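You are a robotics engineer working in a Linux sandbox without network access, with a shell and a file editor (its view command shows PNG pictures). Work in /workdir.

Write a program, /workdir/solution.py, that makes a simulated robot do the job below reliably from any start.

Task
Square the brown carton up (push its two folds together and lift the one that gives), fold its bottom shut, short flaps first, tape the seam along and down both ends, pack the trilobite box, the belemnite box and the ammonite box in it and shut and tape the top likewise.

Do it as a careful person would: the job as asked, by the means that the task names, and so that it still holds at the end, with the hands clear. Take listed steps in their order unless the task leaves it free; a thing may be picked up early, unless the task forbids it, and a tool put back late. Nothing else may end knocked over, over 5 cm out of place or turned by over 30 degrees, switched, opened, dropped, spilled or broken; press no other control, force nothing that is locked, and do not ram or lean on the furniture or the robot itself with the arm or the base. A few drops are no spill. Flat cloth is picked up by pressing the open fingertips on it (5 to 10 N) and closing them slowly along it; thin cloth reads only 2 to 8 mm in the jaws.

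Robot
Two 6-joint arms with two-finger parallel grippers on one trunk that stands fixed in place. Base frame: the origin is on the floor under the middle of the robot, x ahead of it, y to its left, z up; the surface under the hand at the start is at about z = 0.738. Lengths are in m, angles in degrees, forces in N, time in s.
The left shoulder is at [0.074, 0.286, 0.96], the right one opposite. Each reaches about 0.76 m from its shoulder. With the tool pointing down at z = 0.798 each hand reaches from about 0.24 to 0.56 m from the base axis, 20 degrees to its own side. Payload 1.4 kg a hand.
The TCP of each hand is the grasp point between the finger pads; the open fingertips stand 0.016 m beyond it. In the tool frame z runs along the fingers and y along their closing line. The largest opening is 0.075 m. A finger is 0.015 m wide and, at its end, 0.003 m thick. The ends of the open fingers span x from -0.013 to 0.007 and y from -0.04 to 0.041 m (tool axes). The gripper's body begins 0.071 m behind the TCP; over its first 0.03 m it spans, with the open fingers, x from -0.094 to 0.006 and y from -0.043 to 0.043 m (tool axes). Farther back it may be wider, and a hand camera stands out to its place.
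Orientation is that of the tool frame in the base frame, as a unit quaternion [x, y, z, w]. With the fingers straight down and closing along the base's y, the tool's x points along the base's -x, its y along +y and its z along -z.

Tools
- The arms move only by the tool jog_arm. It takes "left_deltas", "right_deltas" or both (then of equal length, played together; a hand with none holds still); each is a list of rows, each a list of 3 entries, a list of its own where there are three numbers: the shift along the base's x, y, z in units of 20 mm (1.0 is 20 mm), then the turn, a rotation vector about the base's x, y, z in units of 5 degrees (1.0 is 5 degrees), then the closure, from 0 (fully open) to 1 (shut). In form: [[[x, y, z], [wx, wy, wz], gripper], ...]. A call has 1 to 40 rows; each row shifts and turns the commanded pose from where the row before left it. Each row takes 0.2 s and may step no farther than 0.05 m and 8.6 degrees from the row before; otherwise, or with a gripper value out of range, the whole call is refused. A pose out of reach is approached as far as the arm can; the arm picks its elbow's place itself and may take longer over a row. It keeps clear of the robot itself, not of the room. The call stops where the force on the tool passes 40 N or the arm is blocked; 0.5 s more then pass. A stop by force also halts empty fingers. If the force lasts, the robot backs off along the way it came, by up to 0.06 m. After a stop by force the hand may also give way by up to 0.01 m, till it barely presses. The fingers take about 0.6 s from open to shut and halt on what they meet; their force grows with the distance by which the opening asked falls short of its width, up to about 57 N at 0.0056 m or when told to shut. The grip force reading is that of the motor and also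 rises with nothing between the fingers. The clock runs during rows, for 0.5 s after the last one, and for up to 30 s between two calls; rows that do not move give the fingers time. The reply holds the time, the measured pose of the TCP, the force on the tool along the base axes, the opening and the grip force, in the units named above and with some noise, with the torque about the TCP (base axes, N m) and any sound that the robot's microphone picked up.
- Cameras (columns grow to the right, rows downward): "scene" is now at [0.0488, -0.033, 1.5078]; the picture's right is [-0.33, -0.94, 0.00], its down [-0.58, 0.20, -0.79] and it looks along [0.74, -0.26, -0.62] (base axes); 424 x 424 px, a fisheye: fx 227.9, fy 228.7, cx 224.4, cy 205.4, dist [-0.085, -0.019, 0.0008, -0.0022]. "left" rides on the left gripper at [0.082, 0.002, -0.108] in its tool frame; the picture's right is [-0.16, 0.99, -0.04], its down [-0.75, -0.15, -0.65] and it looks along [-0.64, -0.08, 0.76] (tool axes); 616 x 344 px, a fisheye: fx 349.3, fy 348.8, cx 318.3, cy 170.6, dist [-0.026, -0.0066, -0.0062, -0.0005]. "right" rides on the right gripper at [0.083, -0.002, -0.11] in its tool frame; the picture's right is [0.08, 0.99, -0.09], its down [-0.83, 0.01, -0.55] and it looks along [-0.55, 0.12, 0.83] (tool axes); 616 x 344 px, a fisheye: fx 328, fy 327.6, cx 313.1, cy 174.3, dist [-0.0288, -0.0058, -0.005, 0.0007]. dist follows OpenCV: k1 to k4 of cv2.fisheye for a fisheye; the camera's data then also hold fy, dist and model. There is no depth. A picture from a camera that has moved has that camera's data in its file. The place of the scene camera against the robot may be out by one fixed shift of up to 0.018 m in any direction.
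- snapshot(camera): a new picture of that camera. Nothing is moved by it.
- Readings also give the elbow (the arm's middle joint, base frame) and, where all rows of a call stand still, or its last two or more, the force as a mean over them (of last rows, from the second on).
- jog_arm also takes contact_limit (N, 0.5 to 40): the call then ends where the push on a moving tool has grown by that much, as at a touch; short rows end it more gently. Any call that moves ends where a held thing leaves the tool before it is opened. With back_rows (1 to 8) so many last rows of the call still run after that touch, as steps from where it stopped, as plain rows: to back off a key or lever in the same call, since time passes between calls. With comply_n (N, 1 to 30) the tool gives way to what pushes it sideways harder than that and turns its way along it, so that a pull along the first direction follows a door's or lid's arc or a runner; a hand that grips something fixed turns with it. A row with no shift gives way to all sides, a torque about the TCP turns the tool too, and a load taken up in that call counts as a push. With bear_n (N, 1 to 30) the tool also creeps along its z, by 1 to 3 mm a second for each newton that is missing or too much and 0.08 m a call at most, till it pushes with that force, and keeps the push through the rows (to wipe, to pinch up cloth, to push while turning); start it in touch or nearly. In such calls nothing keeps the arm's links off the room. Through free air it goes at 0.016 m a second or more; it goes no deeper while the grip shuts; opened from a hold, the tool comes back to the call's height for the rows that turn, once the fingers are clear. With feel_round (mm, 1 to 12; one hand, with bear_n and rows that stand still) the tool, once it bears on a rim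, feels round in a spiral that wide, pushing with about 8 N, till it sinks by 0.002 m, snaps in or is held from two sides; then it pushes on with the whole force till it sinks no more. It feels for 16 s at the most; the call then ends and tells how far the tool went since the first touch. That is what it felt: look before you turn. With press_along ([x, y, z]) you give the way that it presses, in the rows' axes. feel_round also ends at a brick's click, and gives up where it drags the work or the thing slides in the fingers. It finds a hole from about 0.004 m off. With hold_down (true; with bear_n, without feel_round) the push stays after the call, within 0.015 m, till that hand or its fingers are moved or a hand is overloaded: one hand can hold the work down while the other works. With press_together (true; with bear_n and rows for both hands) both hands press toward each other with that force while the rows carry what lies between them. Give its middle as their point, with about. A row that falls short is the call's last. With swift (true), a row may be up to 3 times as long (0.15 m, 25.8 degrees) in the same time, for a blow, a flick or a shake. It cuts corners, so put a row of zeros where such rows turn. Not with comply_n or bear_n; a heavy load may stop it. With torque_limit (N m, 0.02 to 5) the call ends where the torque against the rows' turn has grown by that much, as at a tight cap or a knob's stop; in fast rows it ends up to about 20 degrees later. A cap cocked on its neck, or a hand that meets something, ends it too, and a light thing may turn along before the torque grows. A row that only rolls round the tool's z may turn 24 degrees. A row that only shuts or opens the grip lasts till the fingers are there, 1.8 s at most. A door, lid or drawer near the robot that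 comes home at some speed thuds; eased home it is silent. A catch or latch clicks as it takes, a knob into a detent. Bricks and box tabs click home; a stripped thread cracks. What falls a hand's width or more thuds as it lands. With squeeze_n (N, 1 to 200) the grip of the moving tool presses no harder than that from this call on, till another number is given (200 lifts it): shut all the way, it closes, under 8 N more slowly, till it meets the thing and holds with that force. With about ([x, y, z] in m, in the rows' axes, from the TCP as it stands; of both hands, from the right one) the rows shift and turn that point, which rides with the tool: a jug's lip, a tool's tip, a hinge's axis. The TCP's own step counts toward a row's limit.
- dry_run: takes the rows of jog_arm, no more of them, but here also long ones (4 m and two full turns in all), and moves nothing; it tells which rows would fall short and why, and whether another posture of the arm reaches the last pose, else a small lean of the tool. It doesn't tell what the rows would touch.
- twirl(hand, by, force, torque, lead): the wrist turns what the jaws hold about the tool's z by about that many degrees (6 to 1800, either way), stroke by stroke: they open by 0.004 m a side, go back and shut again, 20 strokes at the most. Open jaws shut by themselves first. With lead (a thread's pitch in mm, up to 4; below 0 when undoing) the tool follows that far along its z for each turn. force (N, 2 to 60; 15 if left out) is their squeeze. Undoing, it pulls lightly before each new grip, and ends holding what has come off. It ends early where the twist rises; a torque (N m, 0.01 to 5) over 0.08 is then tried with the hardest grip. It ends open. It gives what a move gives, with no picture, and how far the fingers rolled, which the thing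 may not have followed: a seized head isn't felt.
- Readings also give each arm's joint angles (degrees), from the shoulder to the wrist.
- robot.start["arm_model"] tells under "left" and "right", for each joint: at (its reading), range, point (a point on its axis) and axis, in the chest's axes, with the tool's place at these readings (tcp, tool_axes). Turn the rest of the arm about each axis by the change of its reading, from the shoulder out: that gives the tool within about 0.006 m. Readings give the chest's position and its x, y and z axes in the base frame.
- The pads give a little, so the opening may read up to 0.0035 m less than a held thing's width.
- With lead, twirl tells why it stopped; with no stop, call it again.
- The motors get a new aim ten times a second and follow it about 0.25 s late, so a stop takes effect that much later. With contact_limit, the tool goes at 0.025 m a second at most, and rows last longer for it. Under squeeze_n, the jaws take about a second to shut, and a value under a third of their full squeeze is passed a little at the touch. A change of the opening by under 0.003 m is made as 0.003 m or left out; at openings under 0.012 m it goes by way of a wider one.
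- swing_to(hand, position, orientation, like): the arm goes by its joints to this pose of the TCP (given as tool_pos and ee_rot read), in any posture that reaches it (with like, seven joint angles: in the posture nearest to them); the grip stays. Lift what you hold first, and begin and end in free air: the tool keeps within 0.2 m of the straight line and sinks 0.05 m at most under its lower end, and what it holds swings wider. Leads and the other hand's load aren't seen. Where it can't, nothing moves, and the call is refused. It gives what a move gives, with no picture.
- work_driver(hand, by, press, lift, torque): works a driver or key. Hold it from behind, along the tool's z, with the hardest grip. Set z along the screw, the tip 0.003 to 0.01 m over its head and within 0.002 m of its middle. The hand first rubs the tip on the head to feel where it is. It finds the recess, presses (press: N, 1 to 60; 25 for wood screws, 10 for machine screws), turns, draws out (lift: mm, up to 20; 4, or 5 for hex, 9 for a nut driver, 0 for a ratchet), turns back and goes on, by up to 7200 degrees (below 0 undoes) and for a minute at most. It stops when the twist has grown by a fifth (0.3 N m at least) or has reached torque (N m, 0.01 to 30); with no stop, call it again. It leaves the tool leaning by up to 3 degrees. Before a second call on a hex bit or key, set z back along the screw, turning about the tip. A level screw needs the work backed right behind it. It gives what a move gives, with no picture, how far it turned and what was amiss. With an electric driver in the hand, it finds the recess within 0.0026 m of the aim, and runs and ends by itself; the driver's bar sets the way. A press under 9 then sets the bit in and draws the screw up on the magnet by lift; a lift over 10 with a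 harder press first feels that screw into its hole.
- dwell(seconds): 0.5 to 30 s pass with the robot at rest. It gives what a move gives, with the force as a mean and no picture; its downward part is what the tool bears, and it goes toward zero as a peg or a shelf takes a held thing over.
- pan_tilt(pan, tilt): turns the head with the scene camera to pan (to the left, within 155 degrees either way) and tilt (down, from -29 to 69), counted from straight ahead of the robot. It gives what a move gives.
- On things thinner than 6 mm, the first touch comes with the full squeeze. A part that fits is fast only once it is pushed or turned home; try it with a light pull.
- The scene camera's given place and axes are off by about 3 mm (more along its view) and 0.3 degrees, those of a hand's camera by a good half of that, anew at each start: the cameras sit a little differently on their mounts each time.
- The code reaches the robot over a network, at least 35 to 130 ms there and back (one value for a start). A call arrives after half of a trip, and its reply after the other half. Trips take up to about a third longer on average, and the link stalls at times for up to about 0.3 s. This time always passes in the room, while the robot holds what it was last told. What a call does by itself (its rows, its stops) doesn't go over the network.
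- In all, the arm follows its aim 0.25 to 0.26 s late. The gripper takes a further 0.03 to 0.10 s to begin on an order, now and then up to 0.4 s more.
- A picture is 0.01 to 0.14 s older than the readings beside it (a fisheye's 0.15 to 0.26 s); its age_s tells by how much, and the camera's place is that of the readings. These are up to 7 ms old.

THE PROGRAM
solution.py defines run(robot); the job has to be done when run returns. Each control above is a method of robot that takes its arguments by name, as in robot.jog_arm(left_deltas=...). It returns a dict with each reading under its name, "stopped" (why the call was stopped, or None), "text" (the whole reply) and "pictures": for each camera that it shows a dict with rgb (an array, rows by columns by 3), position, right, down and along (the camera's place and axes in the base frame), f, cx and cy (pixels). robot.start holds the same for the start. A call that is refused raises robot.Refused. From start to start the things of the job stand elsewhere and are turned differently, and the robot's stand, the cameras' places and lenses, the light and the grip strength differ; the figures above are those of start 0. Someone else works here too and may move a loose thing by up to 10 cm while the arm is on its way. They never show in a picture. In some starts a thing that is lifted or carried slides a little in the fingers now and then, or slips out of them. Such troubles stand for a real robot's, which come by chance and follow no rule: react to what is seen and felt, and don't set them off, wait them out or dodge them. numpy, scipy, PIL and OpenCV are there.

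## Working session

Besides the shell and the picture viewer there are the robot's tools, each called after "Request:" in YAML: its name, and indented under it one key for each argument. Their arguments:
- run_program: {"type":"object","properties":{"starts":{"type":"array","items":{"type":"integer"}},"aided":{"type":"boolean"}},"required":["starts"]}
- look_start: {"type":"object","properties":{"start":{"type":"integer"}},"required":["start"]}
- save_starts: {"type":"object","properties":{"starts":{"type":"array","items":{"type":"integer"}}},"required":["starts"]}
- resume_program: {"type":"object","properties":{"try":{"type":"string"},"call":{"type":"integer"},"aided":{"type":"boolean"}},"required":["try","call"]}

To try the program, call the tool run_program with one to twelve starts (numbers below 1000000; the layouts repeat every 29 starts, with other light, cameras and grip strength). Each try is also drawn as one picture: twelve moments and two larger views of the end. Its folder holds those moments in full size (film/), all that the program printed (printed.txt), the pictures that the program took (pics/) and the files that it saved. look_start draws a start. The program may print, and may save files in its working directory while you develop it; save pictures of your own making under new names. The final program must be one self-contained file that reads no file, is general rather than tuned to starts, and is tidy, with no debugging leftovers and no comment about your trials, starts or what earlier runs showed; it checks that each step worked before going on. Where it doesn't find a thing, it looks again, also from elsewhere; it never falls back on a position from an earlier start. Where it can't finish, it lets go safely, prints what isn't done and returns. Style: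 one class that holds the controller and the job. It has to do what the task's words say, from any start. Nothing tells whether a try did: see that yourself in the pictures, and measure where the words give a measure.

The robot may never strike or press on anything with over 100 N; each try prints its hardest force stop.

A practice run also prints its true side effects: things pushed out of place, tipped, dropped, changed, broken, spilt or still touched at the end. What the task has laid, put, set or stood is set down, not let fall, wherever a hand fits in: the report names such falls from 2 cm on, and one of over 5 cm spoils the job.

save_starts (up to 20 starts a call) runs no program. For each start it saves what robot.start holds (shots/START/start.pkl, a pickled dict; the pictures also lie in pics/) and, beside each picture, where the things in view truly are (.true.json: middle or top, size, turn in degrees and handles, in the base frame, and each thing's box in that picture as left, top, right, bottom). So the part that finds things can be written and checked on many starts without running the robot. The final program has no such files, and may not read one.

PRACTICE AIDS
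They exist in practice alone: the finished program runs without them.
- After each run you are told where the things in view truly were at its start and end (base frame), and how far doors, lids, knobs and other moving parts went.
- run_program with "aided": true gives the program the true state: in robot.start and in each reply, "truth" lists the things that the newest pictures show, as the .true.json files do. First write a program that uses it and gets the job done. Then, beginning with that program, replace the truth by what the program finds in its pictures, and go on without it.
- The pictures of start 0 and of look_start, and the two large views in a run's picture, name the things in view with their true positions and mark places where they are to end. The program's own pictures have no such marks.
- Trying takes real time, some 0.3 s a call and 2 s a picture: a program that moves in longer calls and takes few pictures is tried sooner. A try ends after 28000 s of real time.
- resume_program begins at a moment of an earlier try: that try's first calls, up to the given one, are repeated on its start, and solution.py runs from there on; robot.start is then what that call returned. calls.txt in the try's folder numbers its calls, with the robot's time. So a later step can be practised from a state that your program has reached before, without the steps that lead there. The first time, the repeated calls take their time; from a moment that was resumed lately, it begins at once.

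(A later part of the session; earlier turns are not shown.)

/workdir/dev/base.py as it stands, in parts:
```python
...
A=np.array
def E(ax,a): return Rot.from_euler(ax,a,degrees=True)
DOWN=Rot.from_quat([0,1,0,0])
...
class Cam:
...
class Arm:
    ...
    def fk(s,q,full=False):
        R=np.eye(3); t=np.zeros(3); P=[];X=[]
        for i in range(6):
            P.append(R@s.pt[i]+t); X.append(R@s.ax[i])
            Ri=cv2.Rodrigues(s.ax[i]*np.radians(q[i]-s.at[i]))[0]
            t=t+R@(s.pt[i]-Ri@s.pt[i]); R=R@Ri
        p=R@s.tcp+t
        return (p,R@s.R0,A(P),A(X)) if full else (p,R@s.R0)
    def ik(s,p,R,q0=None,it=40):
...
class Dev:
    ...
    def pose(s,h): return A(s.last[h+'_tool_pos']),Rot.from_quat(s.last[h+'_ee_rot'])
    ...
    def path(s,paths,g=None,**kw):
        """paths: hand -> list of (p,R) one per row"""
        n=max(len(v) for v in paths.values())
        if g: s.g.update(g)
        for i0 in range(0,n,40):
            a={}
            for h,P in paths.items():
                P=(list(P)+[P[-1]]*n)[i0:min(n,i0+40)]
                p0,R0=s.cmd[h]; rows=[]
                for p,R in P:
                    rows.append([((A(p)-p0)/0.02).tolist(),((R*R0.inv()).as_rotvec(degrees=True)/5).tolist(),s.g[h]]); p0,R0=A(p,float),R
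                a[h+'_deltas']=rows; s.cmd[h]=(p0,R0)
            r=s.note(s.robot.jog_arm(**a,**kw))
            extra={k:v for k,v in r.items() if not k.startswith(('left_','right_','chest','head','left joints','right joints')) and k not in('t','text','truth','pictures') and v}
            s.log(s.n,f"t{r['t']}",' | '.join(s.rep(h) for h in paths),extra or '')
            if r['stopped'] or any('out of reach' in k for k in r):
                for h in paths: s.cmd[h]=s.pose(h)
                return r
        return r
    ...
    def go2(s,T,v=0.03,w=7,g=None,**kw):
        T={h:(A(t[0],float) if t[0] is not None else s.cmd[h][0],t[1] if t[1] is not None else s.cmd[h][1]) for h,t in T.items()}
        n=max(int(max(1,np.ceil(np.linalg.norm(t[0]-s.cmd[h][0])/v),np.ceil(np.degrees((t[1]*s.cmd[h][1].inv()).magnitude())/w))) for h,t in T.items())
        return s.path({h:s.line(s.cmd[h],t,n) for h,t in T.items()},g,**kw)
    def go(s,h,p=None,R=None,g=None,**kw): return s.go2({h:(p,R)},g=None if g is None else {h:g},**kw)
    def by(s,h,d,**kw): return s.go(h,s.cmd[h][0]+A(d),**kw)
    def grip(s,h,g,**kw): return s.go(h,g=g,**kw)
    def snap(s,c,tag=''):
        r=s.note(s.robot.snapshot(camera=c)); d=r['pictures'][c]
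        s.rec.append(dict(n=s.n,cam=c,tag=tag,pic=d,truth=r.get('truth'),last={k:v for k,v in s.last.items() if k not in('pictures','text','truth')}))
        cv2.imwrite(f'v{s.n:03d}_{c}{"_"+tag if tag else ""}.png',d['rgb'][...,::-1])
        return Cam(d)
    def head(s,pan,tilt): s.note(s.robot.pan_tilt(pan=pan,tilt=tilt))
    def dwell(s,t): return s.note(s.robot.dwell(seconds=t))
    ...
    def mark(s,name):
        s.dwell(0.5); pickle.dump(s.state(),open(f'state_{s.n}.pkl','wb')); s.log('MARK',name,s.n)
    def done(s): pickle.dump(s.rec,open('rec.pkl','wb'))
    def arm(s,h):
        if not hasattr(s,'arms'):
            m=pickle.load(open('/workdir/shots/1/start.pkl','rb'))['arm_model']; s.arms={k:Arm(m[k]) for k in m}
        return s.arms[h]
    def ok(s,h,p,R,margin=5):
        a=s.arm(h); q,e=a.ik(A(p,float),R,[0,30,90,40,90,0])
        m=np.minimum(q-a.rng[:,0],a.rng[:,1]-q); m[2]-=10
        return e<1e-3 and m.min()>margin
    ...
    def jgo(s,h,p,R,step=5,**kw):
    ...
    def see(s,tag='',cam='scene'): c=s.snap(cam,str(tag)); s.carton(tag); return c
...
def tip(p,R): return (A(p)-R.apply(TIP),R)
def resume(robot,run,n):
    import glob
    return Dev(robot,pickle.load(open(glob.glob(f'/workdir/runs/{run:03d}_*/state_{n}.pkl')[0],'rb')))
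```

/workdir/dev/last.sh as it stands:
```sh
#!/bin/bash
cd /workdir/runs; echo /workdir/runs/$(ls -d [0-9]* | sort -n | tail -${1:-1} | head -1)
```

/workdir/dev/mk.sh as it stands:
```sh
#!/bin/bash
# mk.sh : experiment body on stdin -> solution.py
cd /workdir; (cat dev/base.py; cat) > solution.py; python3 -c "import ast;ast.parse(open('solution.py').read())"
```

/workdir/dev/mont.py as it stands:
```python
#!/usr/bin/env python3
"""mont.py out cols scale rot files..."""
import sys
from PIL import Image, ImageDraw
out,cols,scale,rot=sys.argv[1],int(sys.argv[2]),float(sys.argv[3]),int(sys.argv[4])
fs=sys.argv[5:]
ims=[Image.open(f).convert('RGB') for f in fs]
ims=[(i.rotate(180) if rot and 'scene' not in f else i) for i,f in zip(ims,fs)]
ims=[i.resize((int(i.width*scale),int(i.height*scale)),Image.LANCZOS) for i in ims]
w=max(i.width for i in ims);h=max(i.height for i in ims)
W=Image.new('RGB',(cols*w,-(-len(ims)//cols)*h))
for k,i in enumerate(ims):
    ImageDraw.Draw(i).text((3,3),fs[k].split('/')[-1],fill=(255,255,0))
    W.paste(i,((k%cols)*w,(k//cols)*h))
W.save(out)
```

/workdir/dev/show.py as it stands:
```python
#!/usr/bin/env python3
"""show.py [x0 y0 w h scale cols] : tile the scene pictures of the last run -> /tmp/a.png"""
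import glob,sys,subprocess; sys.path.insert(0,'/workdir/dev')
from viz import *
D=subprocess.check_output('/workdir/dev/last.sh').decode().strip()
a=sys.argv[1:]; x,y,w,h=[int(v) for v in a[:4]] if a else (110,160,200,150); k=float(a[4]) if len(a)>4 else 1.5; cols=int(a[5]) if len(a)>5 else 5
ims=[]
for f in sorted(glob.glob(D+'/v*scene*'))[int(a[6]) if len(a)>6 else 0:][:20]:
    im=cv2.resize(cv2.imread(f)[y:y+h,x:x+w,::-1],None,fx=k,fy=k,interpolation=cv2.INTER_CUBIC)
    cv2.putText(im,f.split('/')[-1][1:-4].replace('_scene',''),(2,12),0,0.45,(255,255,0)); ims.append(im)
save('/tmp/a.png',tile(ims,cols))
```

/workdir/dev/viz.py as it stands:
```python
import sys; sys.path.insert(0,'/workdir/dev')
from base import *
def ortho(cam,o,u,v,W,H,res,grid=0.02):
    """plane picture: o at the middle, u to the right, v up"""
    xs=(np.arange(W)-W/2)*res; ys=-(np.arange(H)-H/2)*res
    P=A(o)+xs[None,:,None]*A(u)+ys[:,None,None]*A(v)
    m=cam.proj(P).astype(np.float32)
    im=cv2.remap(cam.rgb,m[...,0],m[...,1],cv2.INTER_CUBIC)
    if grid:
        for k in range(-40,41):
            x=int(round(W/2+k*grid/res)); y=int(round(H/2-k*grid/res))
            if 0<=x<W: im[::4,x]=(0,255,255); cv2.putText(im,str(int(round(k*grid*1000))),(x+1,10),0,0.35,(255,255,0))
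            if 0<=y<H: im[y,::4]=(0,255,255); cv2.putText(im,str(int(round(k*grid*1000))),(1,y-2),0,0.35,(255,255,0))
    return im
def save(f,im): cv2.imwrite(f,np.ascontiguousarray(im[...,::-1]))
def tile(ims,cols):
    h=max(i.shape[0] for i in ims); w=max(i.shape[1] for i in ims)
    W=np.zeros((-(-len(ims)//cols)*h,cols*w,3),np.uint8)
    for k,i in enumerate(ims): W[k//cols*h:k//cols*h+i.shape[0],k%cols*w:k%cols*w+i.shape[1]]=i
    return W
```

```bash
cd /workdir
python3 - <<'EOF'
s=open('dev/base.py').read()
s=s.replace("extra or '')","('STOP '+r['stopped'][10:90] if r['stopped'] else ' '.join(k[:14]+':'+str(v)[:70] for k,v in extra.items() if 'so far' not in k)))")
open('dev/base.py','w').write(s)
EOF
dev/mk.sh <<'EOF'
def run(robot):
    d=Dev(robot)
    d.head(-15,60); d.see()
    T=0.7305
    C=d.truth['brown carton']; Rc=E('z',C['yaw']+90); s=Rc.apply([0,-1,0]); f=Rc.apply([1,0,0])
    L=A(C['centre'])-0.1*s; L[2]=T
    RL=E('z',-45)*E('y',-35)*DOWN; RR=Rc*E('y',-32)*E('z',90)*DOWN
    pl=L+0.07*s+0.0*f; pr=L+0.225*s-0.119*f
    d.go2({'left':tip(pl+0.06*Z,RL),'right':tip(pr-0.025*f+0.06*Z,RR)},g={'left':1,'right':1})
    d.go2({'left':tip(pl-0.006*Z,RL),'right':tip(pr-0.025*f-0.002*Z,RR)},v=0.01); d.see(); d.snap('right')
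    d.mark('a')
    for k,z in [(0.012,0.002),(0.014,0.02),(0.022,0.04)]:
        d.go('right',*tip(pr+k*f+z*Z,RR),v=0.004); d.see(); d.snap('right')
    d.mark('b')
    d.done()
EOF
```

```text
(no output)
```

Request:
run_program:
  starts: [4]
  aided: true

```text
start 4: the program ran to its end; ended at 18 s after 17 calls; force stops 0; side effects: loan left is still touched; picture: runs/012_start4/film.png
truly, at the start (base frame, m): brown carton middle [0.479, -0.183, 0.732], turned -72.0 degrees; trilobite box middle [0.557, 0.085, 0.755], turned -36.0 degrees; brown carton inside top [0.442, -0.195, 0.804], turned -72.0 degrees; belemnite box middle [0.585, 0.156, 0.755], turned 132.0 degrees; ammonite box middle [0.5, 0.021, 0.755], turned -113.0 degrees; brown carton left bottom flap middle [0.396, -0.178, 0.739], turned to 0.0 degrees (shut 90.0, open 0.0); brown carton front bottom flap middle [0.402, -0.208, 0.732], turned to 0.0 degrees (shut 90.0, open 0.0); brown carton left wall middle [0.47, -0.154, 0.739], turned to 2.0 degrees (shut 90.0, open 0.0); brown carton back bottom flap middle [0.445, -0.341, 0.741], turned to 0.0 degrees (shut 90.0, open 0.0); brown carton back wall middle [0.522, -0.316, 0.741], turned to 178.0 degrees (shut 90.0, open 0.0); brown carton left top flap middle [0.544, -0.131, 0.739], turned to 0.0 degrees (shut 90.0, open 0.0); brown carton front top flap middle [0.557, -0.158, 0.732], turned to 0.0 degrees (shut 90.0, open 0.0); brown carton back top flap middle [0.6, -0.291, 0.741], turned to 0.0 degrees (shut 90.0, open 0.0); loan board middle [0.55, 0.093, 0.736], turned -25.0 degrees; red tape gun middle [0.569, -0.562, 0.759], turned 14.0 degrees
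truly, at the end (base frame, m): brown carton middle [0.482, -0.186, 0.732], turned -72.0 degrees; trilobite box middle [0.557, 0.085, 0.755], turned -36.0 degrees; brown carton inside top [0.444, -0.198, 0.804], turned -72.0 degrees; belemnite box middle [0.585, 0.156, 0.755], turned 132.0 degrees; ammonite box middle [0.5, 0.021, 0.755], turned -113.0 degrees; brown carton left wall middle [0.473, -0.157, 0.739], turned to 2.0 degrees (shut 90.0, open 0.0); brown carton back bottom flap middle [0.447, -0.344, 0.741], turned to 0.4 degrees (shut 90.0, open 0.0); brown carton left top flap middle [0.547, -0.134, 0.739], turned to 0.0 degrees (shut 90.0, open 0.0); brown carton left bottom flap middle [0.399, -0.181, 0.739], turned to 0.0 degrees (shut 90.0, open 0.0); brown carton front top flap middle [0.56, -0.161, 0.732], turned to 0.0 degrees (shut 90.0, open 0.0); brown carton front bottom flap middle [0.404, -0.21, 0.732], turned to 0.0 degrees (shut 90.0, open 0.0); brown carton back wall middle [0.524, -0.319, 0.741], turned to 178.0 degrees (shut 90.0, open 0.0); brown carton back top flap middle [0.602, -0.295, 0.741], turned to 0.0 degrees (shut 90.0, open 0.0); loan board middle [0.55, 0.093, 0.736], turned -25.0 degrees; red tape gun middle [0.569, -0.562, 0.759], turned 14.0 degrees; carton leaflet middle [0.854, -0.206, 0.863], turned -71.0 degrees
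truly, parts that move: brown carton left bottom flap turns from 90 (shut) to 0 (open) degrees: 0 at the start, 0 to 0 on the way, 0 at the end; brown carton front bottom flap turns from 90 (shut) to 0 (open) degrees: 0 at the start, 0 to 0 on the way, 0 at the end; brown carton left wall turns from 90 (shut) to 0 (open) degrees: 2 at the start, 2 to 2 on the way, 2 at the end; brown carton back bottom flap turns from 90 (shut) to 0 (open) degrees: 0 at the start, 0 to 0.4 on the way, 0.4 at the end; brown carton back wall turns from 90 (shut) to 0 (open) degrees: 178 at the start, 178 to 178 on the way, 178 at the end; brown carton left top flap turns from 90 (shut) to 0 (open) degrees: 0 at the start, 0 to 0 on the way, 0 at the end; brown carton front top flap turns from 90 (shut) to 0 (open) degrees: 0 at the start, 0 to 0 on the way, 0 at the end; brown carton back top flap turns from 90 (shut) to 0 (open) degrees: 0 at the start, 0 to 0 on the way, 0 at the end
```

```bash
cd /workdir; dev/lg; python3 dev/mont.py /tmp/a.png 2 1 1 $(dev/last.sh)/v*right*.png
```

```text
  # 2  [0.479, -0.183, 0.732] -72.0 0 bw=178 lw=2
3 t6.7 l p[0.464,-0.151,0.812] e[2,-5,11] F[-5,6,-0] | r p[0.371,-0.355,0.805] e[-3,-3,1] F[0,0,2] 
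4 t8.7 l p[0.467,-0.154,0.763] e[5,-8,27] F[-0,0,4] | r p[0.371,-0.352,0.742] e[-2,-1,-1] F[1,0,2] 
  # 5  [0.482, -0.186, 0.732] -72.0 0 bw=178 lw=2
MARK a 7
8 t12.8 r p[0.411,-0.342,0.75] e[2,-2,4] F[-1,-1,3] 
  # 9  [0.482, -0.186, 0.732] -72.0 0 bw=178 lw=2
11 t14.7 r p[0.405,-0.34,0.757] e[-6,-0,-7] F[-0,-1,-2] 
  # 12  [0.482, -0.186, 0.732] -72.0 0 bw=178 lw=2
14 t16.8 r p[0.414,-0.339,0.776] e[-5,-1,-8] F[-1,-1,-2] 
  # 15  [0.482, -0.186, 0.732] -72.0 0 bw=178 lw=2
MARK b 17
```

View /tmp/a.png

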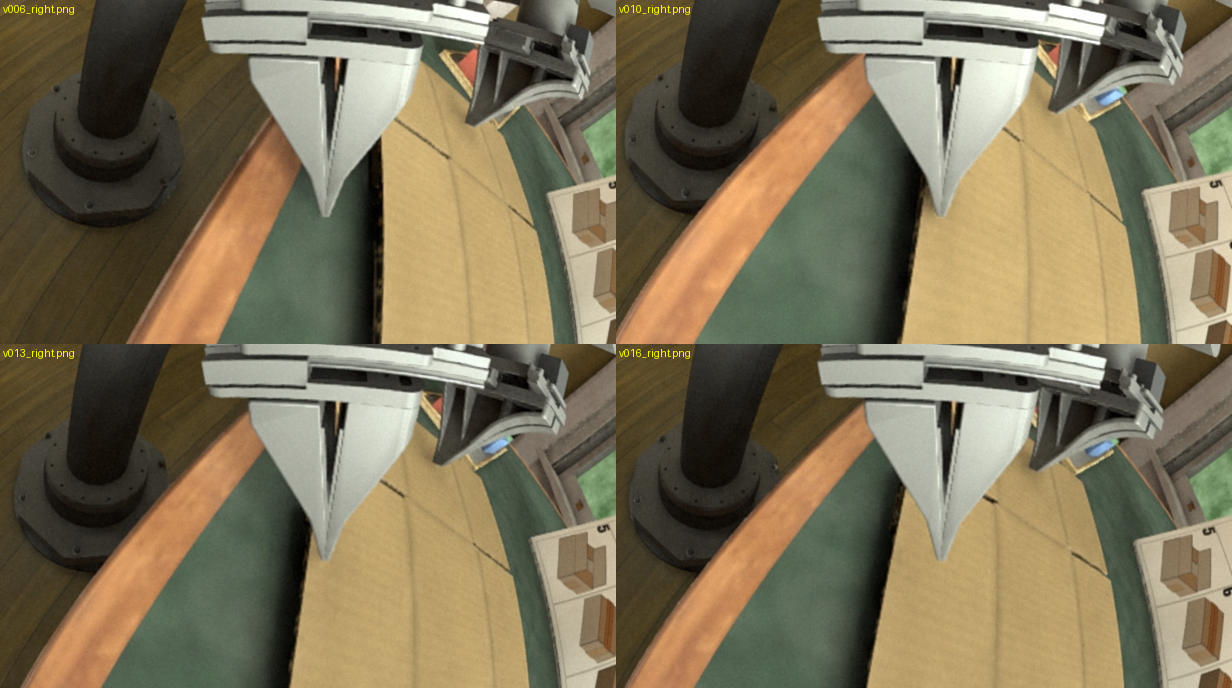

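```bash
cd /workdir; dev/mk.sh <<'EOF'
def run(robot):
    d=resume(robot,12,7); d.see()
    T=0.7305
    C=d.truth['brown carton']; Rc=E('z',C['yaw']+90); s=Rc.apply([0,-1,0]); f=Rc.apply([1,0,0])
    d.by('right',-0.03*Z,v=0.003,contact_limit=3)
    d.by('right',0.001*Z)
    d.by('right',0.04*f,v=0.004); d.see(); d.snap('right')
    for k,z in [(0.003,0.02),(0.008,0.02),(0.012,0.02)]:
        d.by('right',k*f+z*Z,v=0.004); d.see(); d.snap('right')
    d.mark('b')
    d.done()
EOF
```

```text
(no output)
```

Request:
resume_program:
  try: "012_start4"
  call: 7
  aided: true

```text
start 4: the program ran to its end; ended at 23 s after 16 calls; force stops 1, the hardest at 46 N; side effects: loan left is still touched; picture: runs/013_start4/film.png
truly, at the start (base frame, m): brown carton middle [0.479, -0.183, 0.732], turned -72.0 degrees; trilobite box middle [0.557, 0.085, 0.755], turned -36.0 degrees; brown carton inside top [0.442, -0.195, 0.804], turned -72.0 degrees; belemnite box middle [0.585, 0.156, 0.755], turned 132.0 degrees; ammonite box middle [0.5, 0.021, 0.755], turned -113.0 degrees; brown carton left bottom flap middle [0.396, -0.178, 0.739], turned to 0.0 degrees (shut 90.0, open 0.0); brown carton front bottom flap middle [0.402, -0.208, 0.732], turned to 0.0 degrees (shut 90.0, open 0.0); brown carton left wall middle [0.47, -0.154, 0.739], turned to 2.0 degrees (shut 90.0, open 0.0); brown carton back bottom flap middle [0.445, -0.341, 0.741], turned to 0.0 degrees (shut 90.0, open 0.0); brown carton back wall middle [0.522, -0.316, 0.741], turned to 178.0 degrees (shut 90.0, open 0.0); brown carton left top flap middle [0.544, -0.131, 0.739], turned to 0.0 degrees (shut 90.0, open 0.0); brown carton front top flap middle [0.557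, -0.158, 0.732], turned to 0.0 degrees (shut 90.0, open 0.0); brown carton back top flap middle [0.6, -0.291, 0.741], turned to 0.0 degrees (shut 90.0, open 0.0); loan board middle [0.55, 0.093, 0.736], turned -25.0 degrees; red tape gun middle [0.569, -0.562, 0.759], turned 14.0 degrees
truly, at the end (base frame, m): brown carton middle [0.482, -0.186, 0.732], turned -72.0 degrees; trilobite box middle [0.557, 0.085, 0.755], turned -36.0 degrees; brown carton inside top [0.444, -0.198, 0.804], turned -72.0 degrees; belemnite box middle [0.585, 0.156, 0.755], turned 132.0 degrees; ammonite box middle [0.5, 0.021, 0.755], turned -113.0 degrees; brown carton left wall middle [0.473, -0.157, 0.739], turned to 2.0 degrees (shut 90.0, open 0.0); brown carton left top flap middle [0.547, -0.134, 0.739], turned to 0.0 degrees (shut 90.0, open 0.0); brown carton left bottom flap middle [0.399, -0.181, 0.739], turned to 0.0 degrees (shut 90.0, open 0.0); brown carton back bottom flap middle [0.447, -0.344, 0.741], turned to 0.0 degrees (shut 90.0, open 0.0); brown carton front top flap middle [0.56, -0.161, 0.732], turned to 0.0 degrees (shut 90.0, open 0.0); brown carton front bottom flap middle [0.405, -0.21, 0.732], turned to 0.0 degrees (shut 90.0, open 0.0); brown carton back wall middle [0.524, -0.319, 0.741], turned to 178.0 degrees (shut 90.0, open 0.0); brown carton back top flap middle [0.602, -0.295, 0.741], turned to 0.0 degrees (shut 90.0, open 0.0); loan board middle [0.55, 0.093, 0.736], turned -25.0 degrees; red tape gun middle [0.569, -0.562, 0.759], turned 14.0 degrees; carton leaflet middle [0.854, -0.206, 0.863], turned -71.0 degrees
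truly, parts that move: brown carton left bottom flap turns from 90 (shut) to 0 (open) degrees: 0 at the start, 0 to 0 on the way, 0 at the end; brown carton front bottom flap turns from 90 (shut) to 0 (open) degrees: 0 at the start, 0 to 0 on the way, 0 at the end; brown carton left wall turns from 90 (shut) to 0 (open) degrees: 2 at the start, 2 to 2 on the way, 2 at the end; brown carton back bottom flap turns from 90 (shut) to 0 (open) degrees: 0 at the start, 0 to 0 on the way, 0 at the end; brown carton back wall turns from 90 (shut) to 0 (open) degrees: 178 at the start, 178 to 178 on the way, 178 at the end; brown carton left top flap turns from 90 (shut) to 0 (open) degrees: 0 at the start, 0 to 0 on the way, 0 at the end; brown carton front top flap turns from 90 (shut) to 0 (open) degrees: 0 at the start, 0 to 0 on the way, 0 at the end; brown carton back top flap turns from 90 (shut) to 0 (open) degrees: 0 at the start, 0 to 0 on the way, 0 at the end
```

```bash
cd /workdir; dev/lg; python3 dev/mont.py /tmp/a.png 2 1 1 $(dev/last.sh)/v*right*.png
```

```text
  # 8  [0.482, -0.186, 0.732] -72.0 0 bw=178 lw=2
9 t11.8 r p[0.372,-0.352,0.736] e[-1,-1,24] F[-4,0,3] STOP  row 4 (right hand): the force on the tool changed by as much as was asked; the 
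10 t12.6 r p[0.372,-0.353,0.737] e[0,-0,-1] F[-0,1,-0] 
11 t15.5 r p[0.374,-0.352,0.738] e[-36,-12,1] F[-2,0,4] STOP  row 11 (right hand): the force on the tool passed its limit at 46 N (the readin
  # 12  [0.482, -0.186, 0.732] -72.0 0 bw=178 lw=2
14 t17.6 r p[0.374,-0.351,0.753] e[-3,-0,-5] F[0,-0,-4] 
  # 15  [0.482, -0.186, 0.732] -72.0 0 bw=178 lw=2
17 t19.8 r p[0.38,-0.348,0.772] e[-5,0,-6] F[-1,-1,-2] 
  # 18  [0.482, -0.186, 0.732] -72.0 0 bw=178 lw=2
20 t21.9 r p[0.391,-0.344,0.79] e[-5,1,-8] F[-1,-0,-3] 
  # 21  [0.482, -0.186, 0.732] -72.0 0 bw=178 lw=2
MARK b 23
```

```bash
cd /workdir; dev/mk.sh <<'EOF'
def run(robot):
    d=Dev(robot)
    m=robot.start['arm_model']; d.arms={k:Arm(m[k],robot.start['chest position']) for k in m}
    d.head(0,60)
    rng=np.random.default_rng(1); data=[]
    park={'left':[0.25,0.55,0.98],'right':[0.25,-0.55,0.98]}
    for h in park: d.jgo(h,park[h],DOWN)
    for h in ('left','right'):
        d.snap('scene'); a=d.arm(h); best=None
        for n in ('trilobite box','belemnite box','ammonite box'):
            B=d.truth[n]
            for yaw in (B['yaw'],B['yaw']+180):
                for lean in (-20,-35):
                    R=E('z',yaw)*E('y',lean)*DOWN
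                    if d.ok(h,A(B['centre'])+[0,0,0.003],R,2) and d.ok(h,A(B['centre'])+[0,0,0.1],R,2) and best is None: best=(n,A(B['centre']),R)
        if best is None: continue
        n,c,R=best
        d.jgo(h,c+[0,0,0.1],R); d.go(h,c+[0,0,0.0],v=0.015); d.grip(h,1,squeeze_n=25); d.by(h,[0,0,0.1],v=0.015)
        q=d.q(h); k=0
        while k<70:
            if k%3==0: q1=A([rng.uniform(-20,55),rng.uniform(0,70),rng.uniform(30,130),rng.uniform(-30,80),rng.uniform(30,150),rng.uniform(-100,100)])
            else: q1=q+rng.normal(0,2.5,6)
            p,Rm=a.fk(q1)
            mids=[a.fk(q+(q1-q)*t) for t in (0.25,0.5,0.75,1)]
            if not all(0.86<x[2]<1.1 and 0.33<x[0]<0.52 and (x+M@[0.1,0,-0.12])[2]>0.86 and (x+M@[0.1,0,-0.12])[0]>0.24 for x,M in mids) or not d.ok(h,p,Rot.from_matrix(Rm)): continue
            r=d.jgo(h,p,Rot.from_matrix(Rm)); q=q1; k+=1
            g=lambda r:dict(q=d.q(h),pose=d.pose(h),F=r[h+'_ft_force'],T=r[h+'_ft_torque'],box=d.truth[n],w=r[h+'_grip_width'])
            e=dict(h=h,cmd=d.cmd[h],a=g(r),stopped=r['stopped']); e['b']=g(d.dwell(0.5)); data.append(e)
            if r['stopped']: break
        d.jgo(h,c+[0,0,0.1],R); d.go(h,c+[0,0,0.002],v=0.015); d.grip(h,0); d.by(h,[0,0,0.1]); d.jgo(h,park[h],DOWN)
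    pickle.dump((m,robot.start['chest position'],data),open('data.pkl','wb'))
    d.head(150,-20)
    d.done()
EOF
```

```text
(no output)
```

Request:
run_program:
  starts: [5,6,17]
  aided: true

```text
start 5: the program ran to its end; ended at 484 s after 304 calls; force stops 0; side effects: none; picture: runs/014_start5/film.png
truly, at the start (base frame, m): brown carton middle [0.332, -0.206, 0.745], turned -66.0 degrees; trilobite box middle [0.439, 0.026, 0.77], turned -91.0 degrees; brown carton inside top [0.296, -0.222, 0.817], turned -66.0 degrees; belemnite box middle [0.358, 0.02, 0.77], turned 78.0 degrees; ammonite box middle [0.263, 0.024, 0.77], turned -103.0 degrees; brown carton back bottom flap middle [0.316, -0.367, 0.754], turned to 0.0 degrees (shut 90.0, open 0.0); brown carton back wall middle [0.39, -0.333, 0.754], turned to 178.0 degrees (shut 90.0, open 0.0); brown carton front bottom flap middle [0.258, -0.24, 0.745], turned to 0.0 degrees (shut 90.0, open 0.0); brown carton left bottom flap middle [0.249, -0.211, 0.751], turned to 0.0 degrees (shut 90.0, open 0.0); brown carton left wall middle [0.319, -0.179, 0.751], turned to 2.0 degrees (shut 90.0, open 0.0); brown carton back top flap middle [0.464, -0.3, 0.754], turned to 0.0 degrees (shut 90.0, open 0.0); brown carton front top flap middle [0.406, -0.172, 0.745], turned to 0.0 degrees (shut 90.0, open 0.0); brown carton left top flap middle [0.39, -0.146, 0.751], turned to 0.0 degrees (shut 90.0, open 0.0); carton leaflet middle [0.653, -0.329, 0.876], turned -87.0 degrees; red tape gun middle [0.294, -0.609, 0.772], turned 6.0 degrees; loan board middle [0.35, 0.023, 0.75], turned -97.0 degrees
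truly, at the end (base frame, m): brown carton middle [0.332, -0.206, 0.745], turned -66.0 degrees; trilobite box middle [0.447, 0.022, 0.77], turned -91.0 degrees; brown carton inside top [0.296, -0.222, 0.817], turned -66.0 degrees; belemnite box middle [0.358, 0.021, 0.77], turned 79.0 degrees; ammonite box middle [0.263, 0.024, 0.77], turned -103.0 degrees; red tape gun middle [0.294, -0.609, 0.772], turned 6.0 degrees; brown carton back bottom flap middle [0.316, -0.367, 0.754], turned to 0.0 degrees (shut 90.0, open 0.0); brown carton back wall middle [0.39, -0.333, 0.754], turned to 178.0 degrees (shut 90.0, open 0.0); brown carton front bottom flap middle [0.258, -0.24, 0.745], turned to 0.0 degrees (shut 90.0, open 0.0); brown carton back top flap middle [0.464, -0.3, 0.754], turned to 0.0 degrees (shut 90.0, open 0.0); brown carton left bottom flap middle [0.249, -0.211, 0.751], turned to 0.0 degrees (shut 90.0, open 0.0); polishing cloth middle [0.399, -0.878, 0.77], its own corners [[0.385, -0.861, 0.744], [0.41, -0.972, 0.751], [0.429, -0.821, 0.796], [0.434, -0.763, 0.744]], 19% lying open; brown carton left wall middle [0.319, -0.179, 0.751], turned to 2.0 degrees (shut 90.0, open 0.0)
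truly, parts that move: brown carton back bottom flap turns from 90 (shut) to 0 (open) degrees: 0 at the start, 0 to 0 on the way, 0 at the end; brown carton back wall turns from 90 (shut) to 0 (open) degrees: 178 at the start, 178 to 178 on the way, 178 at the end; brown carton front bottom flap turns from 90 (shut) to 0 (open) degrees: 0 at the start, 0 to 0 on the way, 0 at the end; brown carton left bottom flap turns from 90 (shut) to 0 (open) degrees: 0 at the start, 0 to 0 on the way, 0 at the end; brown carton left wall turns from 90 (shut) to 0 (open) degrees: 2 at the start, 2 to 2 on the way, 2 at the end; brown carton back top flap turns from 90 (shut) to 0 (open) degrees: 0 at the start, 0 to 0 on the way, 0 at the end; brown carton front top flap turns from 90 (shut) to 0 (open) degrees: 0 at the start, 0 to 0 on the way, 0 at the end; brown carton left top flap turns from 90 (shut) to 0 (open) degrees: 0 at the start, 0 to 0 on the way, 0 at the end

start 6: the program ran to its end; ended at 498 s after 304 calls; force stops 0; side effects: none; picture: runs/014_start6/film.png
truly, at the start (base frame, m): brown carton middle [0.322, -0.213, 0.744], turned -88.0 degrees; trilobite box middle [0.426, -0.037, 0.769], turned 37.0 degrees; brown carton inside top [0.283, -0.214, 0.815], turned -88.0 degrees; belemnite box middle [0.347, -0.005, 0.769], turned 65.0 degrees; ammonite box middle [0.281, 0.032, 0.769], turned -108.0 degrees; brown carton left wall middle [0.321, -0.182, 0.75], turned to 2.0 degrees (shut 90.0, open 0.0); brown carton left bottom flap middle [0.244, -0.185, 0.75], turned to 0.0 degrees (shut 90.0, open 0.0); brown carton front bottom flap middle [0.241, -0.215, 0.744], turned to 0.0 degrees (shut 90.0, open 0.0); brown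 carton back wall middle [0.327, -0.352, 0.752], turned to 178.0 degrees (shut 90.0, open 0.0); brown carton left top flap middle [0.399, -0.18, 0.75], turned to 0.0 degrees (shut 90.0, open 0.0); brown carton front top flap middle [0.404, -0.21, 0.744], turned to 0.0 degrees (shut 90.0, open 0.0); brown carton back bottom flap middle [0.246, -0.355, 0.752], turned to 0.0 degrees (shut 90.0, open 0.0); brown carton back top flap middle [0.408, -0.35, 0.752], turned to 0.0 degrees (shut 90.0, open 0.0); loan board middle [0.347, -0.005, 0.748], turned -112.0 degrees; carton leaflet middle [0.638, -0.354, 0.875], turned -109.0 degrees; red tape gun middle [0.284, -0.607, 0.771], turned -14.0 degrees
truly, at the end (base frame, m): brown carton middle [0.322, -0.213, 0.744], turned -88.0 degrees; trilobite box middle [0.423, -0.04, 0.769], turned 40.0 degrees; brown carton inside top [0.283, -0.214, 0.815], turned -88.0 degrees; belemnite box middle [0.346, -0.006, 0.769], turned 65.0 degrees; ammonite box middle [0.281, 0.032, 0.769], turned -109.0 degrees; red tape gun middle [0.284, -0.607, 0.771], turned -14.0 degrees; brown carton right bottom flap middle [0.251, -0.385, 0.746], turned to -0.0 degrees (shut 90.0, open 0.0); brown carton right wall middle [0.328, -0.383, 0.746], turned to 2.0 degrees (shut 90.0, open 0.0); brown carton back bottom flap middle [0.246, -0.355, 0.752], turned to 0.0 degrees (shut 90.0, open 0.0); brown carton back wall middle [0.327, -0.352, 0.752], turned to 178.0 degrees (shut 90.0, open 0.0); brown carton back top flap middle [0.408, -0.35, 0.752], turned to 0.0 degrees (shut 90.0, open 0.0); polishing cloth middle [0.377, -0.881, 0.769], its own corners [[0.363, -0.865, 0.743], [0.39, -0.975, 0.75], [0.407, -0.824, 0.794], [0.411, -0.766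, 0.743]], 19% lying open; brown carton front bottom flap middle [0.241, -0.215, 0.744], turned to 0.0 degrees (shut 90.0, open 0.0); brown carton left bottom flap middle [0.244, -0.185, 0.75], turned to 0.0 degrees (shut 90.0, open 0.0); brown carton left wall middle [0.321, -0.182, 0.75], turned to 2.0 degrees (shut 90.0, open 0.0)
truly, parts that move: brown carton left wall turns from 90 (shut) to 0 (open) degrees: 2 at the start, 2 to 2 on the way, 2 at the end; brown carton left bottom flap turns from 90 (shut) to 0 (open) degrees: 0 at the start, 0 to 0 on the way, 0 at the end; brown carton front bottom flap turns from 90 (shut) to 0 (open) degrees: 0 at the start, 0 to 0 on the way, 0 at the end; brown carton back wall turns from 90 (shut) to 0 (open) degrees: 178 at the start, 178 to 178 on the way, 178 at the end; brown carton left top flap turns from 90 (shut) to 0 (open) degrees: 0 at the start, 0 to 0 on the way, 0 at the end; brown carton front top flap turns from 90 (shut) to 0 (open) degrees: 0 at the start, 0 to 0 on the way, 0 at the end; brown carton back bottom flap turns from 90 (shut) to 0 (open) degrees: 0 at the start, 0 to 0 on the way, 0 at the end; brown carton back top flap turns from 90 (shut) to 0 (open) degrees: 0 at the start, 0 to 0 on the way, 0 at the end

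start 17: the program ran to its end; ended at 498 s after 304 calls; force stops 0; side effects: none; picture: runs/014_start17/film.png
truly, at the start (base frame, m): brown carton middle [0.4, -0.171, 0.749], turned -100.0 degrees; trilobite box middle [0.297, 0.035, 0.773], turned 91.0 degrees; brown carton inside top [0.361, -0.163, 0.821], turned -100.0 degrees; belemnite box middle [0.461, 0.043, 0.773], turned -99.0 degrees; ammonite box middle [0.377, 0.035, 0.773], turned 169.0 degrees; brown carton front bottom flap middle [0.32, -0.156, 0.749], turned to 0.0 degrees (shut 90.0, open 0.0); brown carton left bottom flap middle [0.329, -0.127, 0.755], turned to 0.0 degrees (shut 90.0, open 0.0); brown carton back bottom flap middle [0.295, -0.294, 0.758], turned to 0.0 degrees (shut 90.0, open 0.0); brown carton left wall middle [0.405, -0.141, 0.755], turned to 2.0 degrees (shut 90.0, open 0.0); brown carton back wall middle [0.375, -0.308, 0.758], turned to 178.0 degrees (shut 90.0, open 0.0); brown carton front top flap middle [0.48, -0.185, 0.749], turned to 0.0 degrees (shut 90.0, open 0.0); brown carton left top flap middle [0.481, -0.155, 0.755], turned to 0.0 degrees (shut 90.0, open 0.0); brown carton back top flap middle [0.455, -0.323, 0.758], turned to 0.0 degrees (shut 90.0, open 0.0); loan board middle [0.377, 0.035, 0.753], turned 90.0 degrees; carton leaflet middle [0.721, -0.25, 0.88], turned -82.0 degrees; red tape gun middle [0.407, -0.552, 0.776], turned -6.0 degrees
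truly, at the end (base frame, m): brown carton middle [0.4, -0.171, 0.749], turned -100.0 degrees; trilobite box middle [0.302, 0.035, 0.773], turned 93.0 degrees; brown carton inside top [0.361, -0.163, 0.821], turned -100.0 degrees; belemnite box middle [0.539, 0.03, 0.766], turned -90.0 degrees; ammonite box middle [0.381, 0.036, 0.773], turned 170.0 degrees; red tape gun middle [0.407, -0.552, 0.776], turned -6.0 degrees; brown carton right bottom flap middle [0.293, -0.324, 0.752], turned to -0.0 degrees (shut 90.0, open 0.0); brown carton right wall middle [0.369, -0.338, 0.752], turned to 2.0 degrees (shut 90.0, open 0.0); brown carton back bottom flap middle [0.295, -0.294, 0.758], turned to 0.0 degrees (shut 90.0, open 0.0); brown carton back wall middle [0.375, -0.308, 0.758], turned to 178.0 degrees (shut 90.0, open 0.0); brown carton back top flap middle [0.455, -0.323, 0.758], turned to 0.0 degrees (shut 90.0, open 0.0); brown carton front bottom flap middle [0.32, -0.156, 0.749], turned to 0.0 degrees (shut 90.0, open 0.0)
truly, parts that move: brown carton front bottom flap turns from 90 (shut) to 0 (open) degrees: 0 at the start, 0 to 0 on the way, 0 at the end; brown carton left bottom flap turns from 90 (shut) to 0 (open) degrees: 0 at the start, 0 to 0 on the way, 0 at the end; brown carton back bottom flap turns from 90 (shut) to 0 (open) degrees: 0 at the start, 0 to 0 on the way, 0 at the end; brown carton left wall turns from 90 (shut) to 0 (open) degrees: 2 at the start, 2 to 2 on the way, 2 at the end; brown carton back wall turns from 90 (shut) to 0 (open) degrees: 178 at the start, 178 to 178 on the way, 178 at the end; brown carton front top flap turns from 90 (shut) to 0 (open) degrees: 0 at the start, 0 to 0 on the way, 0 at the end; brown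 carton left top flap turns from 90 (shut) to 0 (open) degrees: 0 at the start, 0 to 0 on the way, 0 at the end; brown carton back top flap turns from 90 (shut) to 0 (open) degrees: 0 at the start, 0 to 0 on the way, 0 at the end
```

```bash
cd /workdir; grep -c . runs/01[456]*/log.txt; grep STOP runs/01[456]*/log.txt | cut -c1-250
```

```text
runs/014_start17/log.txt:160
runs/014_start5/log.txt:160
runs/014_start6/log.txt:160
```

```bash
cd /workdir; ls -l --time-style=full-iso runs/014*/data.pkl | cut -c30-; cat > dev/ident.py <<'EOF'
import sys; sys.path.insert(0,'/workdir/dev')
from base import *
from scipy.optimize import least_squares
np.set_printoptions(precision=2,suppress=True,linewidth=150)
def grav(a,q):
    p,R,P,X=a.fk(q,True)
    ms=[(1,1.3,(P[1]+P[2])/2),(2,1.0,(P[2]+P[3])/2),(3,0.45,P[4]),(4,0.35,P[5]),(5,0.75,p+R@[-0.04,0,-0.09])]
    return A([sum(X[j]@np.cross(c-P[j],[0,0,-9.81*m]) for k,m,c in ms if k>=j) for j in range(6)])
if __name__=='__main__':
  for st in (5,6,17):
    m,chest,data=pickle.load(open(f'runs/014_start{st}/data.pkl','rb'))
    for h in ('left','right'):
        a=Arm(m[h],chest); D=[e for e in data if e['h']==h]
        Q=A([e['b']['q'] for e in D]); Qa=A([e['a']['q'] for e in D])
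        fe=A([a.fk(q)[0]-e['b']['pose'][0] for q,e in zip(Q,D)])
        Qc=A([a.ik(*e['cmd'],q)[0] for q,e in zip(Q,D)])
        G=A([grav(a,q) for q in Q])
        print(st,h,'fk err mm',fe.mean(0)*1e3,fe.std(0)*1e3,'creep',np.abs(Q-Qa).mean(0))
        dq=np.diff(Qc,axis=0); er=(Q-Qc)[1:]; out=[]
        for j in range(6):
            k=np.abs(dq[:,j])>2.5
            M=np.column_stack([np.sign(dq[k,j]),np.ones(k.sum()),G[1:][k,j]]); c=np.linalg.lstsq(M,er[k,j],rcond=1e-3)[0]; out.append([*c,(er[k,j]-M@c).std()])
        o=A(out).T; print('  lag',o[0],'const',o[1],'\n  grav',o[2],'res',o[3])
        B=A([e['b']['box']['centre'] for e in D]); Ms=[];Y=[]
        for q,e,g,b in zip(Q,D,G,B):
            p,R,P,X=a.fk(q,True); J=np.cross(X,b-P).T*np.pi/180
            Ms.append(np.hstack([R*1e-3,J,(J*g)[:,1:5],np.eye(3)*1e-3])); Y.append(b-e['b']['pose'][0])
        M=np.vstack(Ms)*1e3; Y=np.concatenate(Y)*1e3
        for name,cols in [('tool',range(3)),('+off',range(8)),('+flex',[*range(8),9,10,11,12]),('+base',[*range(8),*range(9,16)])]:
            cols=list(cols); c=np.linalg.lstsq(M[:,cols],Y,rcond=None)[0]; print('  ',name,(Y-M[:,cols]@c).reshape(-1,3).std(0),c)
EOF
python3 dev/ident.py
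```

```text
61 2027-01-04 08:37:46.456324646 +0000 runs/014_start17/data.pkl
61 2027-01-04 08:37:51.792324871 +0000 runs/014_start5/data.pkl
61 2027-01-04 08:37:29.060323912 +0000 runs/014_start6/data.pkl
5 left fk err mm [0.11 0.06 0.02] [0.21 0.25 0.3 ] creep [0.04 0.04 0.06 0.24 0.26 0.38]
  lag [-0.15 -1.19 -0.76 -0.66 -0.87 -0.62] const [ 0.    0.11  0.87 -0.44  0.01  0.1 ] 
  grav [ 0.    0.03 -0.06  0.99  1.94  9.76] res [0.22 0.34 0.47 0.41 0.23 0.17]
   tool [4.33 7.98 8.31] [-4.18  2.85 14.79]
   +off [2.33 6.48 4.46] [-8.03  2.16  7.53 -0.25  3.93 -4.03  4.87  0.12]
   +flex [2.51 6.71 1.55] [-7.31  2.78  7.47 -0.37  7.21 -8.07  5.75 -0.34 -0.32  0.58 -0.26  0.43]
   +base [0.82 1.21 1.14] [-6.96  0.96 10.53  0.35 -0.77 -0.95  5.32 -0.08  0.04  0.19 -0.02  1.07 21.66  1.77 -5.4 ]
5 right fk err mm [0.14 0.08 0.07] [0.26 0.25 0.28] creep [0.03 0.03 0.06 0.28 0.26 0.4 ]
  lag [-0.11 -1.36 -0.88 -0.91 -0.86 -0.66] const [ 0.01 -0.98  0.55 -0.16 -0.02 -0.07] 
  grav [ 0.    0.16 -0.07  0.83  1.79 14.97] res [0.21 0.38 0.47 0.47 0.25 0.2 ]
   tool [2.35 2.47 4.38] [ 4.58 -1.3  11.08]
   +off [1.24 1.71 1.54] [ 2.44  0.2   8.1  -0.34  1.41 -1.28  1.65 -0.33]
   +flex [1.01 1.55 1.09] [ 2.36  0.48  9.64 -0.42  0.4  -2.49  0.94 -0.38  0.05  0.33  0.16 -0.09]
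   +base [0.84 1.1  0.98] [ 2.29  0.56  9.81 -0.06 -0.97 -0.31  0.89 -0.14  0.09  0.13  0.42  0.81  5.47  0.22 -0.02]
6 left fk err mm [0.01 0.02 0.18] [0.19 0.23 0.31] creep [0.03 0.03 0.05 0.22 0.25 0.37]
  lag [-0.07 -1.16 -0.71 -0.66 -0.84 -0.6 ] const [ 0.07  0.01  1.8  -0.38 -0.03  0.14] 
  grav [ 0.    0.04 -0.27  1.12  2.12  6.81] res [0.16 0.27 0.34 0.34 0.25 0.2 ]
   tool [1.41 1.92 2.37] [ 4.23 -1.6   7.85]
   +off [1.65 1.15 0.9 ] [ 3.18 -1.38  5.73 -0.65  0.46 -0.04  0.22 -1.15]
   +flex [1.23 1.17 0.84] [ 3.21 -1.56  7.86 -0.68 -0.39 -0.88 -0.16 -1.15  0.04  0.19  0.47  1.01]
   +base [0.69 1.02 0.81] [ 3.16 -1.88  7.72 -0.36 -0.78 -0.19  0.04 -1.15  0.06  0.09  0.46  0.76  2.02  2.49 -0.82]
6 right fk err mm [0.03 0.08 0.17] [0.24 0.25 0.31] creep [0.03 0.03 0.05 0.25 0.25 0.37]
  lag [-0.15 -1.17 -0.89 -0.77 -0.78 -0.57] const [ 0.02 -0.55 -0.38 -0.12 -0.07 -0.06] 
  grav [ 0.    0.08  0.15  0.82  1.75 15.61] res [0.19 0.34 0.36 0.45 0.27 0.21]
   tool [3.61 5.37 5.14] [12.92  1.8  15.69]
   +off [1.69 4.1  4.06] [13.07  0.51 13.23  1.67 -0.28  0.41 -0.9   2.68]
   +flex [1.6  4.15 3.58] [13.29 -0.09 15.03  1.55 -2.49  1.17 -1.45  2.28  0.16  0.01 -0.18  1.09]
   +base [1.63 2.5  3.32] [ 13.49  -0.68  18.01   0.24   1.15  -4.09  -2.52   1.42   0.03   0.61  -0.15   0.94 -15.65   1.6    8.38]
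17 left fk err mm [-0.16  0.06 -0.07] [0.22 0.25 0.28] creep [0.03 0.04 0.05 0.25 0.29 0.38]
  lag [-0.1  -1.16 -0.77 -0.63 -0.72 -0.61] const [ 0.11  0.19  0.11 -0.19 -0.01  0.05] 
  grav [ 0.    0.    0.04  0.72  1.64 13.04] res [0.22 0.28 0.31 0.29 0.26 0.24]
   tool [3.95 4.28 5.72] [19.24 -2.14 -0.42]
   +off [1.86 4.2  3.78] [21.76  0.12  0.88  1.26 -2.05  2.67 -3.26  1.04]
   +flex [1.86 4.37 1.38] [20.91 -0.81  2.66  1.28 -5.64  5.15 -4.21  1.41  0.32 -0.32  0.77  0.21]
   +base [0.77 1.1  1.12] [ 21.1    0.42   1.05   0.75  -0.61   0.15  -3.87   1.37   0.09   0.01   0.55   0.38 -13.93  -2.06   3.39]
17 right fk err mm [-0.05 -0.09 -0.  ] [0.21 0.24 0.28] creep [0.02 0.04 0.06 0.29 0.24 0.4 ]
  lag [-0.26 -1.25 -0.72 -0.92 -0.79 -0.59] const [ 0.01 -0.71  0.2  -0.17  0.05 -0.07] 
  grav [ 0.    0.1   0.04  0.74  1.67 12.22] res [0.16 0.25 0.44 0.39 0.24 0.17]
   tool [5.77 4.95 9.2 ] [ 3.74 -4.78 32.26]
   +off [2.21 3.5  2.85] [-0.16 -1.29 26.28 -0.45  3.18 -3.55  3.97  0.23]
   +flex [2.58 3.28 1.97] [-0.41 -0.88 25.51 -0.5   3.64 -6.64  4.04  0.19 -0.05  0.6  -0.71 -1.37]
   +base [1.03 1.28 1.33] [-0.55 -0.41 27.4  -0.01 -1.   -0.88  3.01  0.96  0.11  0.2   0.46  1.17 12.94  5.02 -0.71]
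```

```bash
cd /workdir
python3 - <<'EOF'
import sys; sys.path.insert(0,'/workdir/dev')
from ident import *
for st in (5,6,17):
    m,chest,data=pickle.load(open(f'runs/014_start{st}/data.pkl','rb'))
    for h in ('left','right'):
        a=Arm(m[h],chest); D=[e for e in data if e['h']==h]
        Ms=[];Y=[]; fl=A([0,.06,.15,.45,.9,0])
        for e in D:
            q=e['b']['q']; b=A(e['b']['box']['centre']); g=grav(a,q)
            p,R,P,X=a.fk(q,True); J=np.cross(X,b-P).T*np.pi/180
            Ms.append(np.hstack([R*1e-3,J[:,:5],np.eye(3)*1e-3])); Y.append(b-e['b']['pose'][0]-J@(fl*g))
        M=np.vstack(Ms)*1e3; Y=np.concatenate(Y)*1e3
        c=np.linalg.lstsq(M,Y,rcond=None)[0]
        p,R,P,X=a.fk(a.at,True); J=np.cross(X,p-P).T*np.pi/180*1e3
        res=(Y-M@c).reshape(-1,3)
        print(st,h,res.std(0),c[3:],'start q',a.at,'err',J[:,:5]@c[3:8]+c[8:]+J@(fl*grav(a,a.at)), a.pt[0])
        if res.std()>2:
            print(A([e['b']['pose'][1].inv().apply(r) for e,r in zip(D,res)]).T.round(0)[:,::2])
from viz import *
ims=[]
for s in range(29):
    S=pickle.load(open(f'shots/{s}/start.pkl','rb'))
    im=ortho(Cam(S['pictures']['scene']),[0.45,-0.2,0.74],[0,-1,0],[1,0,0],325,190,0.004,0.1)
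    cv2.putText(im,str(s),(290,180),0,0.6,(255,255,255),2); ims.append(im)
save('/tmp/a.png',tile(ims,5))
EOF
```

```text
5 left [0.89 1.37 1.22] [ 0.34 -1.11 -0.35  4.69 -0.03 21.83  1.63 -3.93] start q [-19.87   7.2  103.21  70.44  90.65 -19.11] err [ 2.07 -7.28  1.35] [0.06 0.3  0.92]
5 right [0.87 1.07 1.05] [-0.08 -0.4  -0.59  0.95 -0.14  4.99  0.19  1.14] start q [ 2.8   5.36 97.37 77.4  89.49  2.44] err [-0.08 -0.03  1.37] [ 0.06 -0.3   0.92]
6 left [0.68 1.02 0.82] [-0.37 -0.83 -0.46 -0.02 -1.15  1.92  2.46 -0.56] start q [-17.66   7.32 103.56  70.06  90.7  -16.95] err [ 0.88  0.31 -0.04] [0.06 0.3  0.92]
6 right [1.51 2.49 3.54] [  0.38   0.75  -1.56  -2.62   1.53 -14.1    1.3    7.79] start q [10.04  5.84 90.51 83.88 89.34  9.91] err [0.74 1.11 3.88] [ 0.06 -0.3   0.92]
[[ 0. -1. -3. -2. -1. -1.  0. -1. -0. -1. -1.  0. -0. -0. -2.  1. -1. -1.  1. -2. -3. -0. -1.  0. -1. -0. -0.  0. -0. -3.  6.  7.  5.  5.  5.]
 [ 0.  1. -0. -2.  1. -1.  1. -0.  0. -2. -2. -0.  0.  0.  0.  2. -1. -1. -0. -1. -2. -1. -1.  1.  2. -0. -2.  1.  0.  1.  0. -2.  1.  0.  1.]
 [-5. -8. -7. -5. -4. -2. -4. -3. -0. -2. -2. -4. -1. -1. -1. -1. -1.  4.  1.  2.  3.  3.  2.  4.  1.  1.  2.  1.  1.  2.  7.  6.  3.  4.  4.]]
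17 left [0.79 1.13 1.19] [  0.71  -0.3   -0.71  -3.83   1.31 -14.52  -2.15   4.05] start q [-24.82   6.33 103.51  70.44  90.51 -24.16] err [-0.51  4.91  1.24] [0.06 0.3  0.92]
17 right [1.05 1.22 1.5 ] [-0.   -0.04 -0.98  3.24  0.99 12.51  4.82  0.37] start q [16.38 13.9  93.93 72.14 89.43 16.03] err [ 0.85 -1.65  1.4 ] [ 0.06 -0.3   0.92]
```

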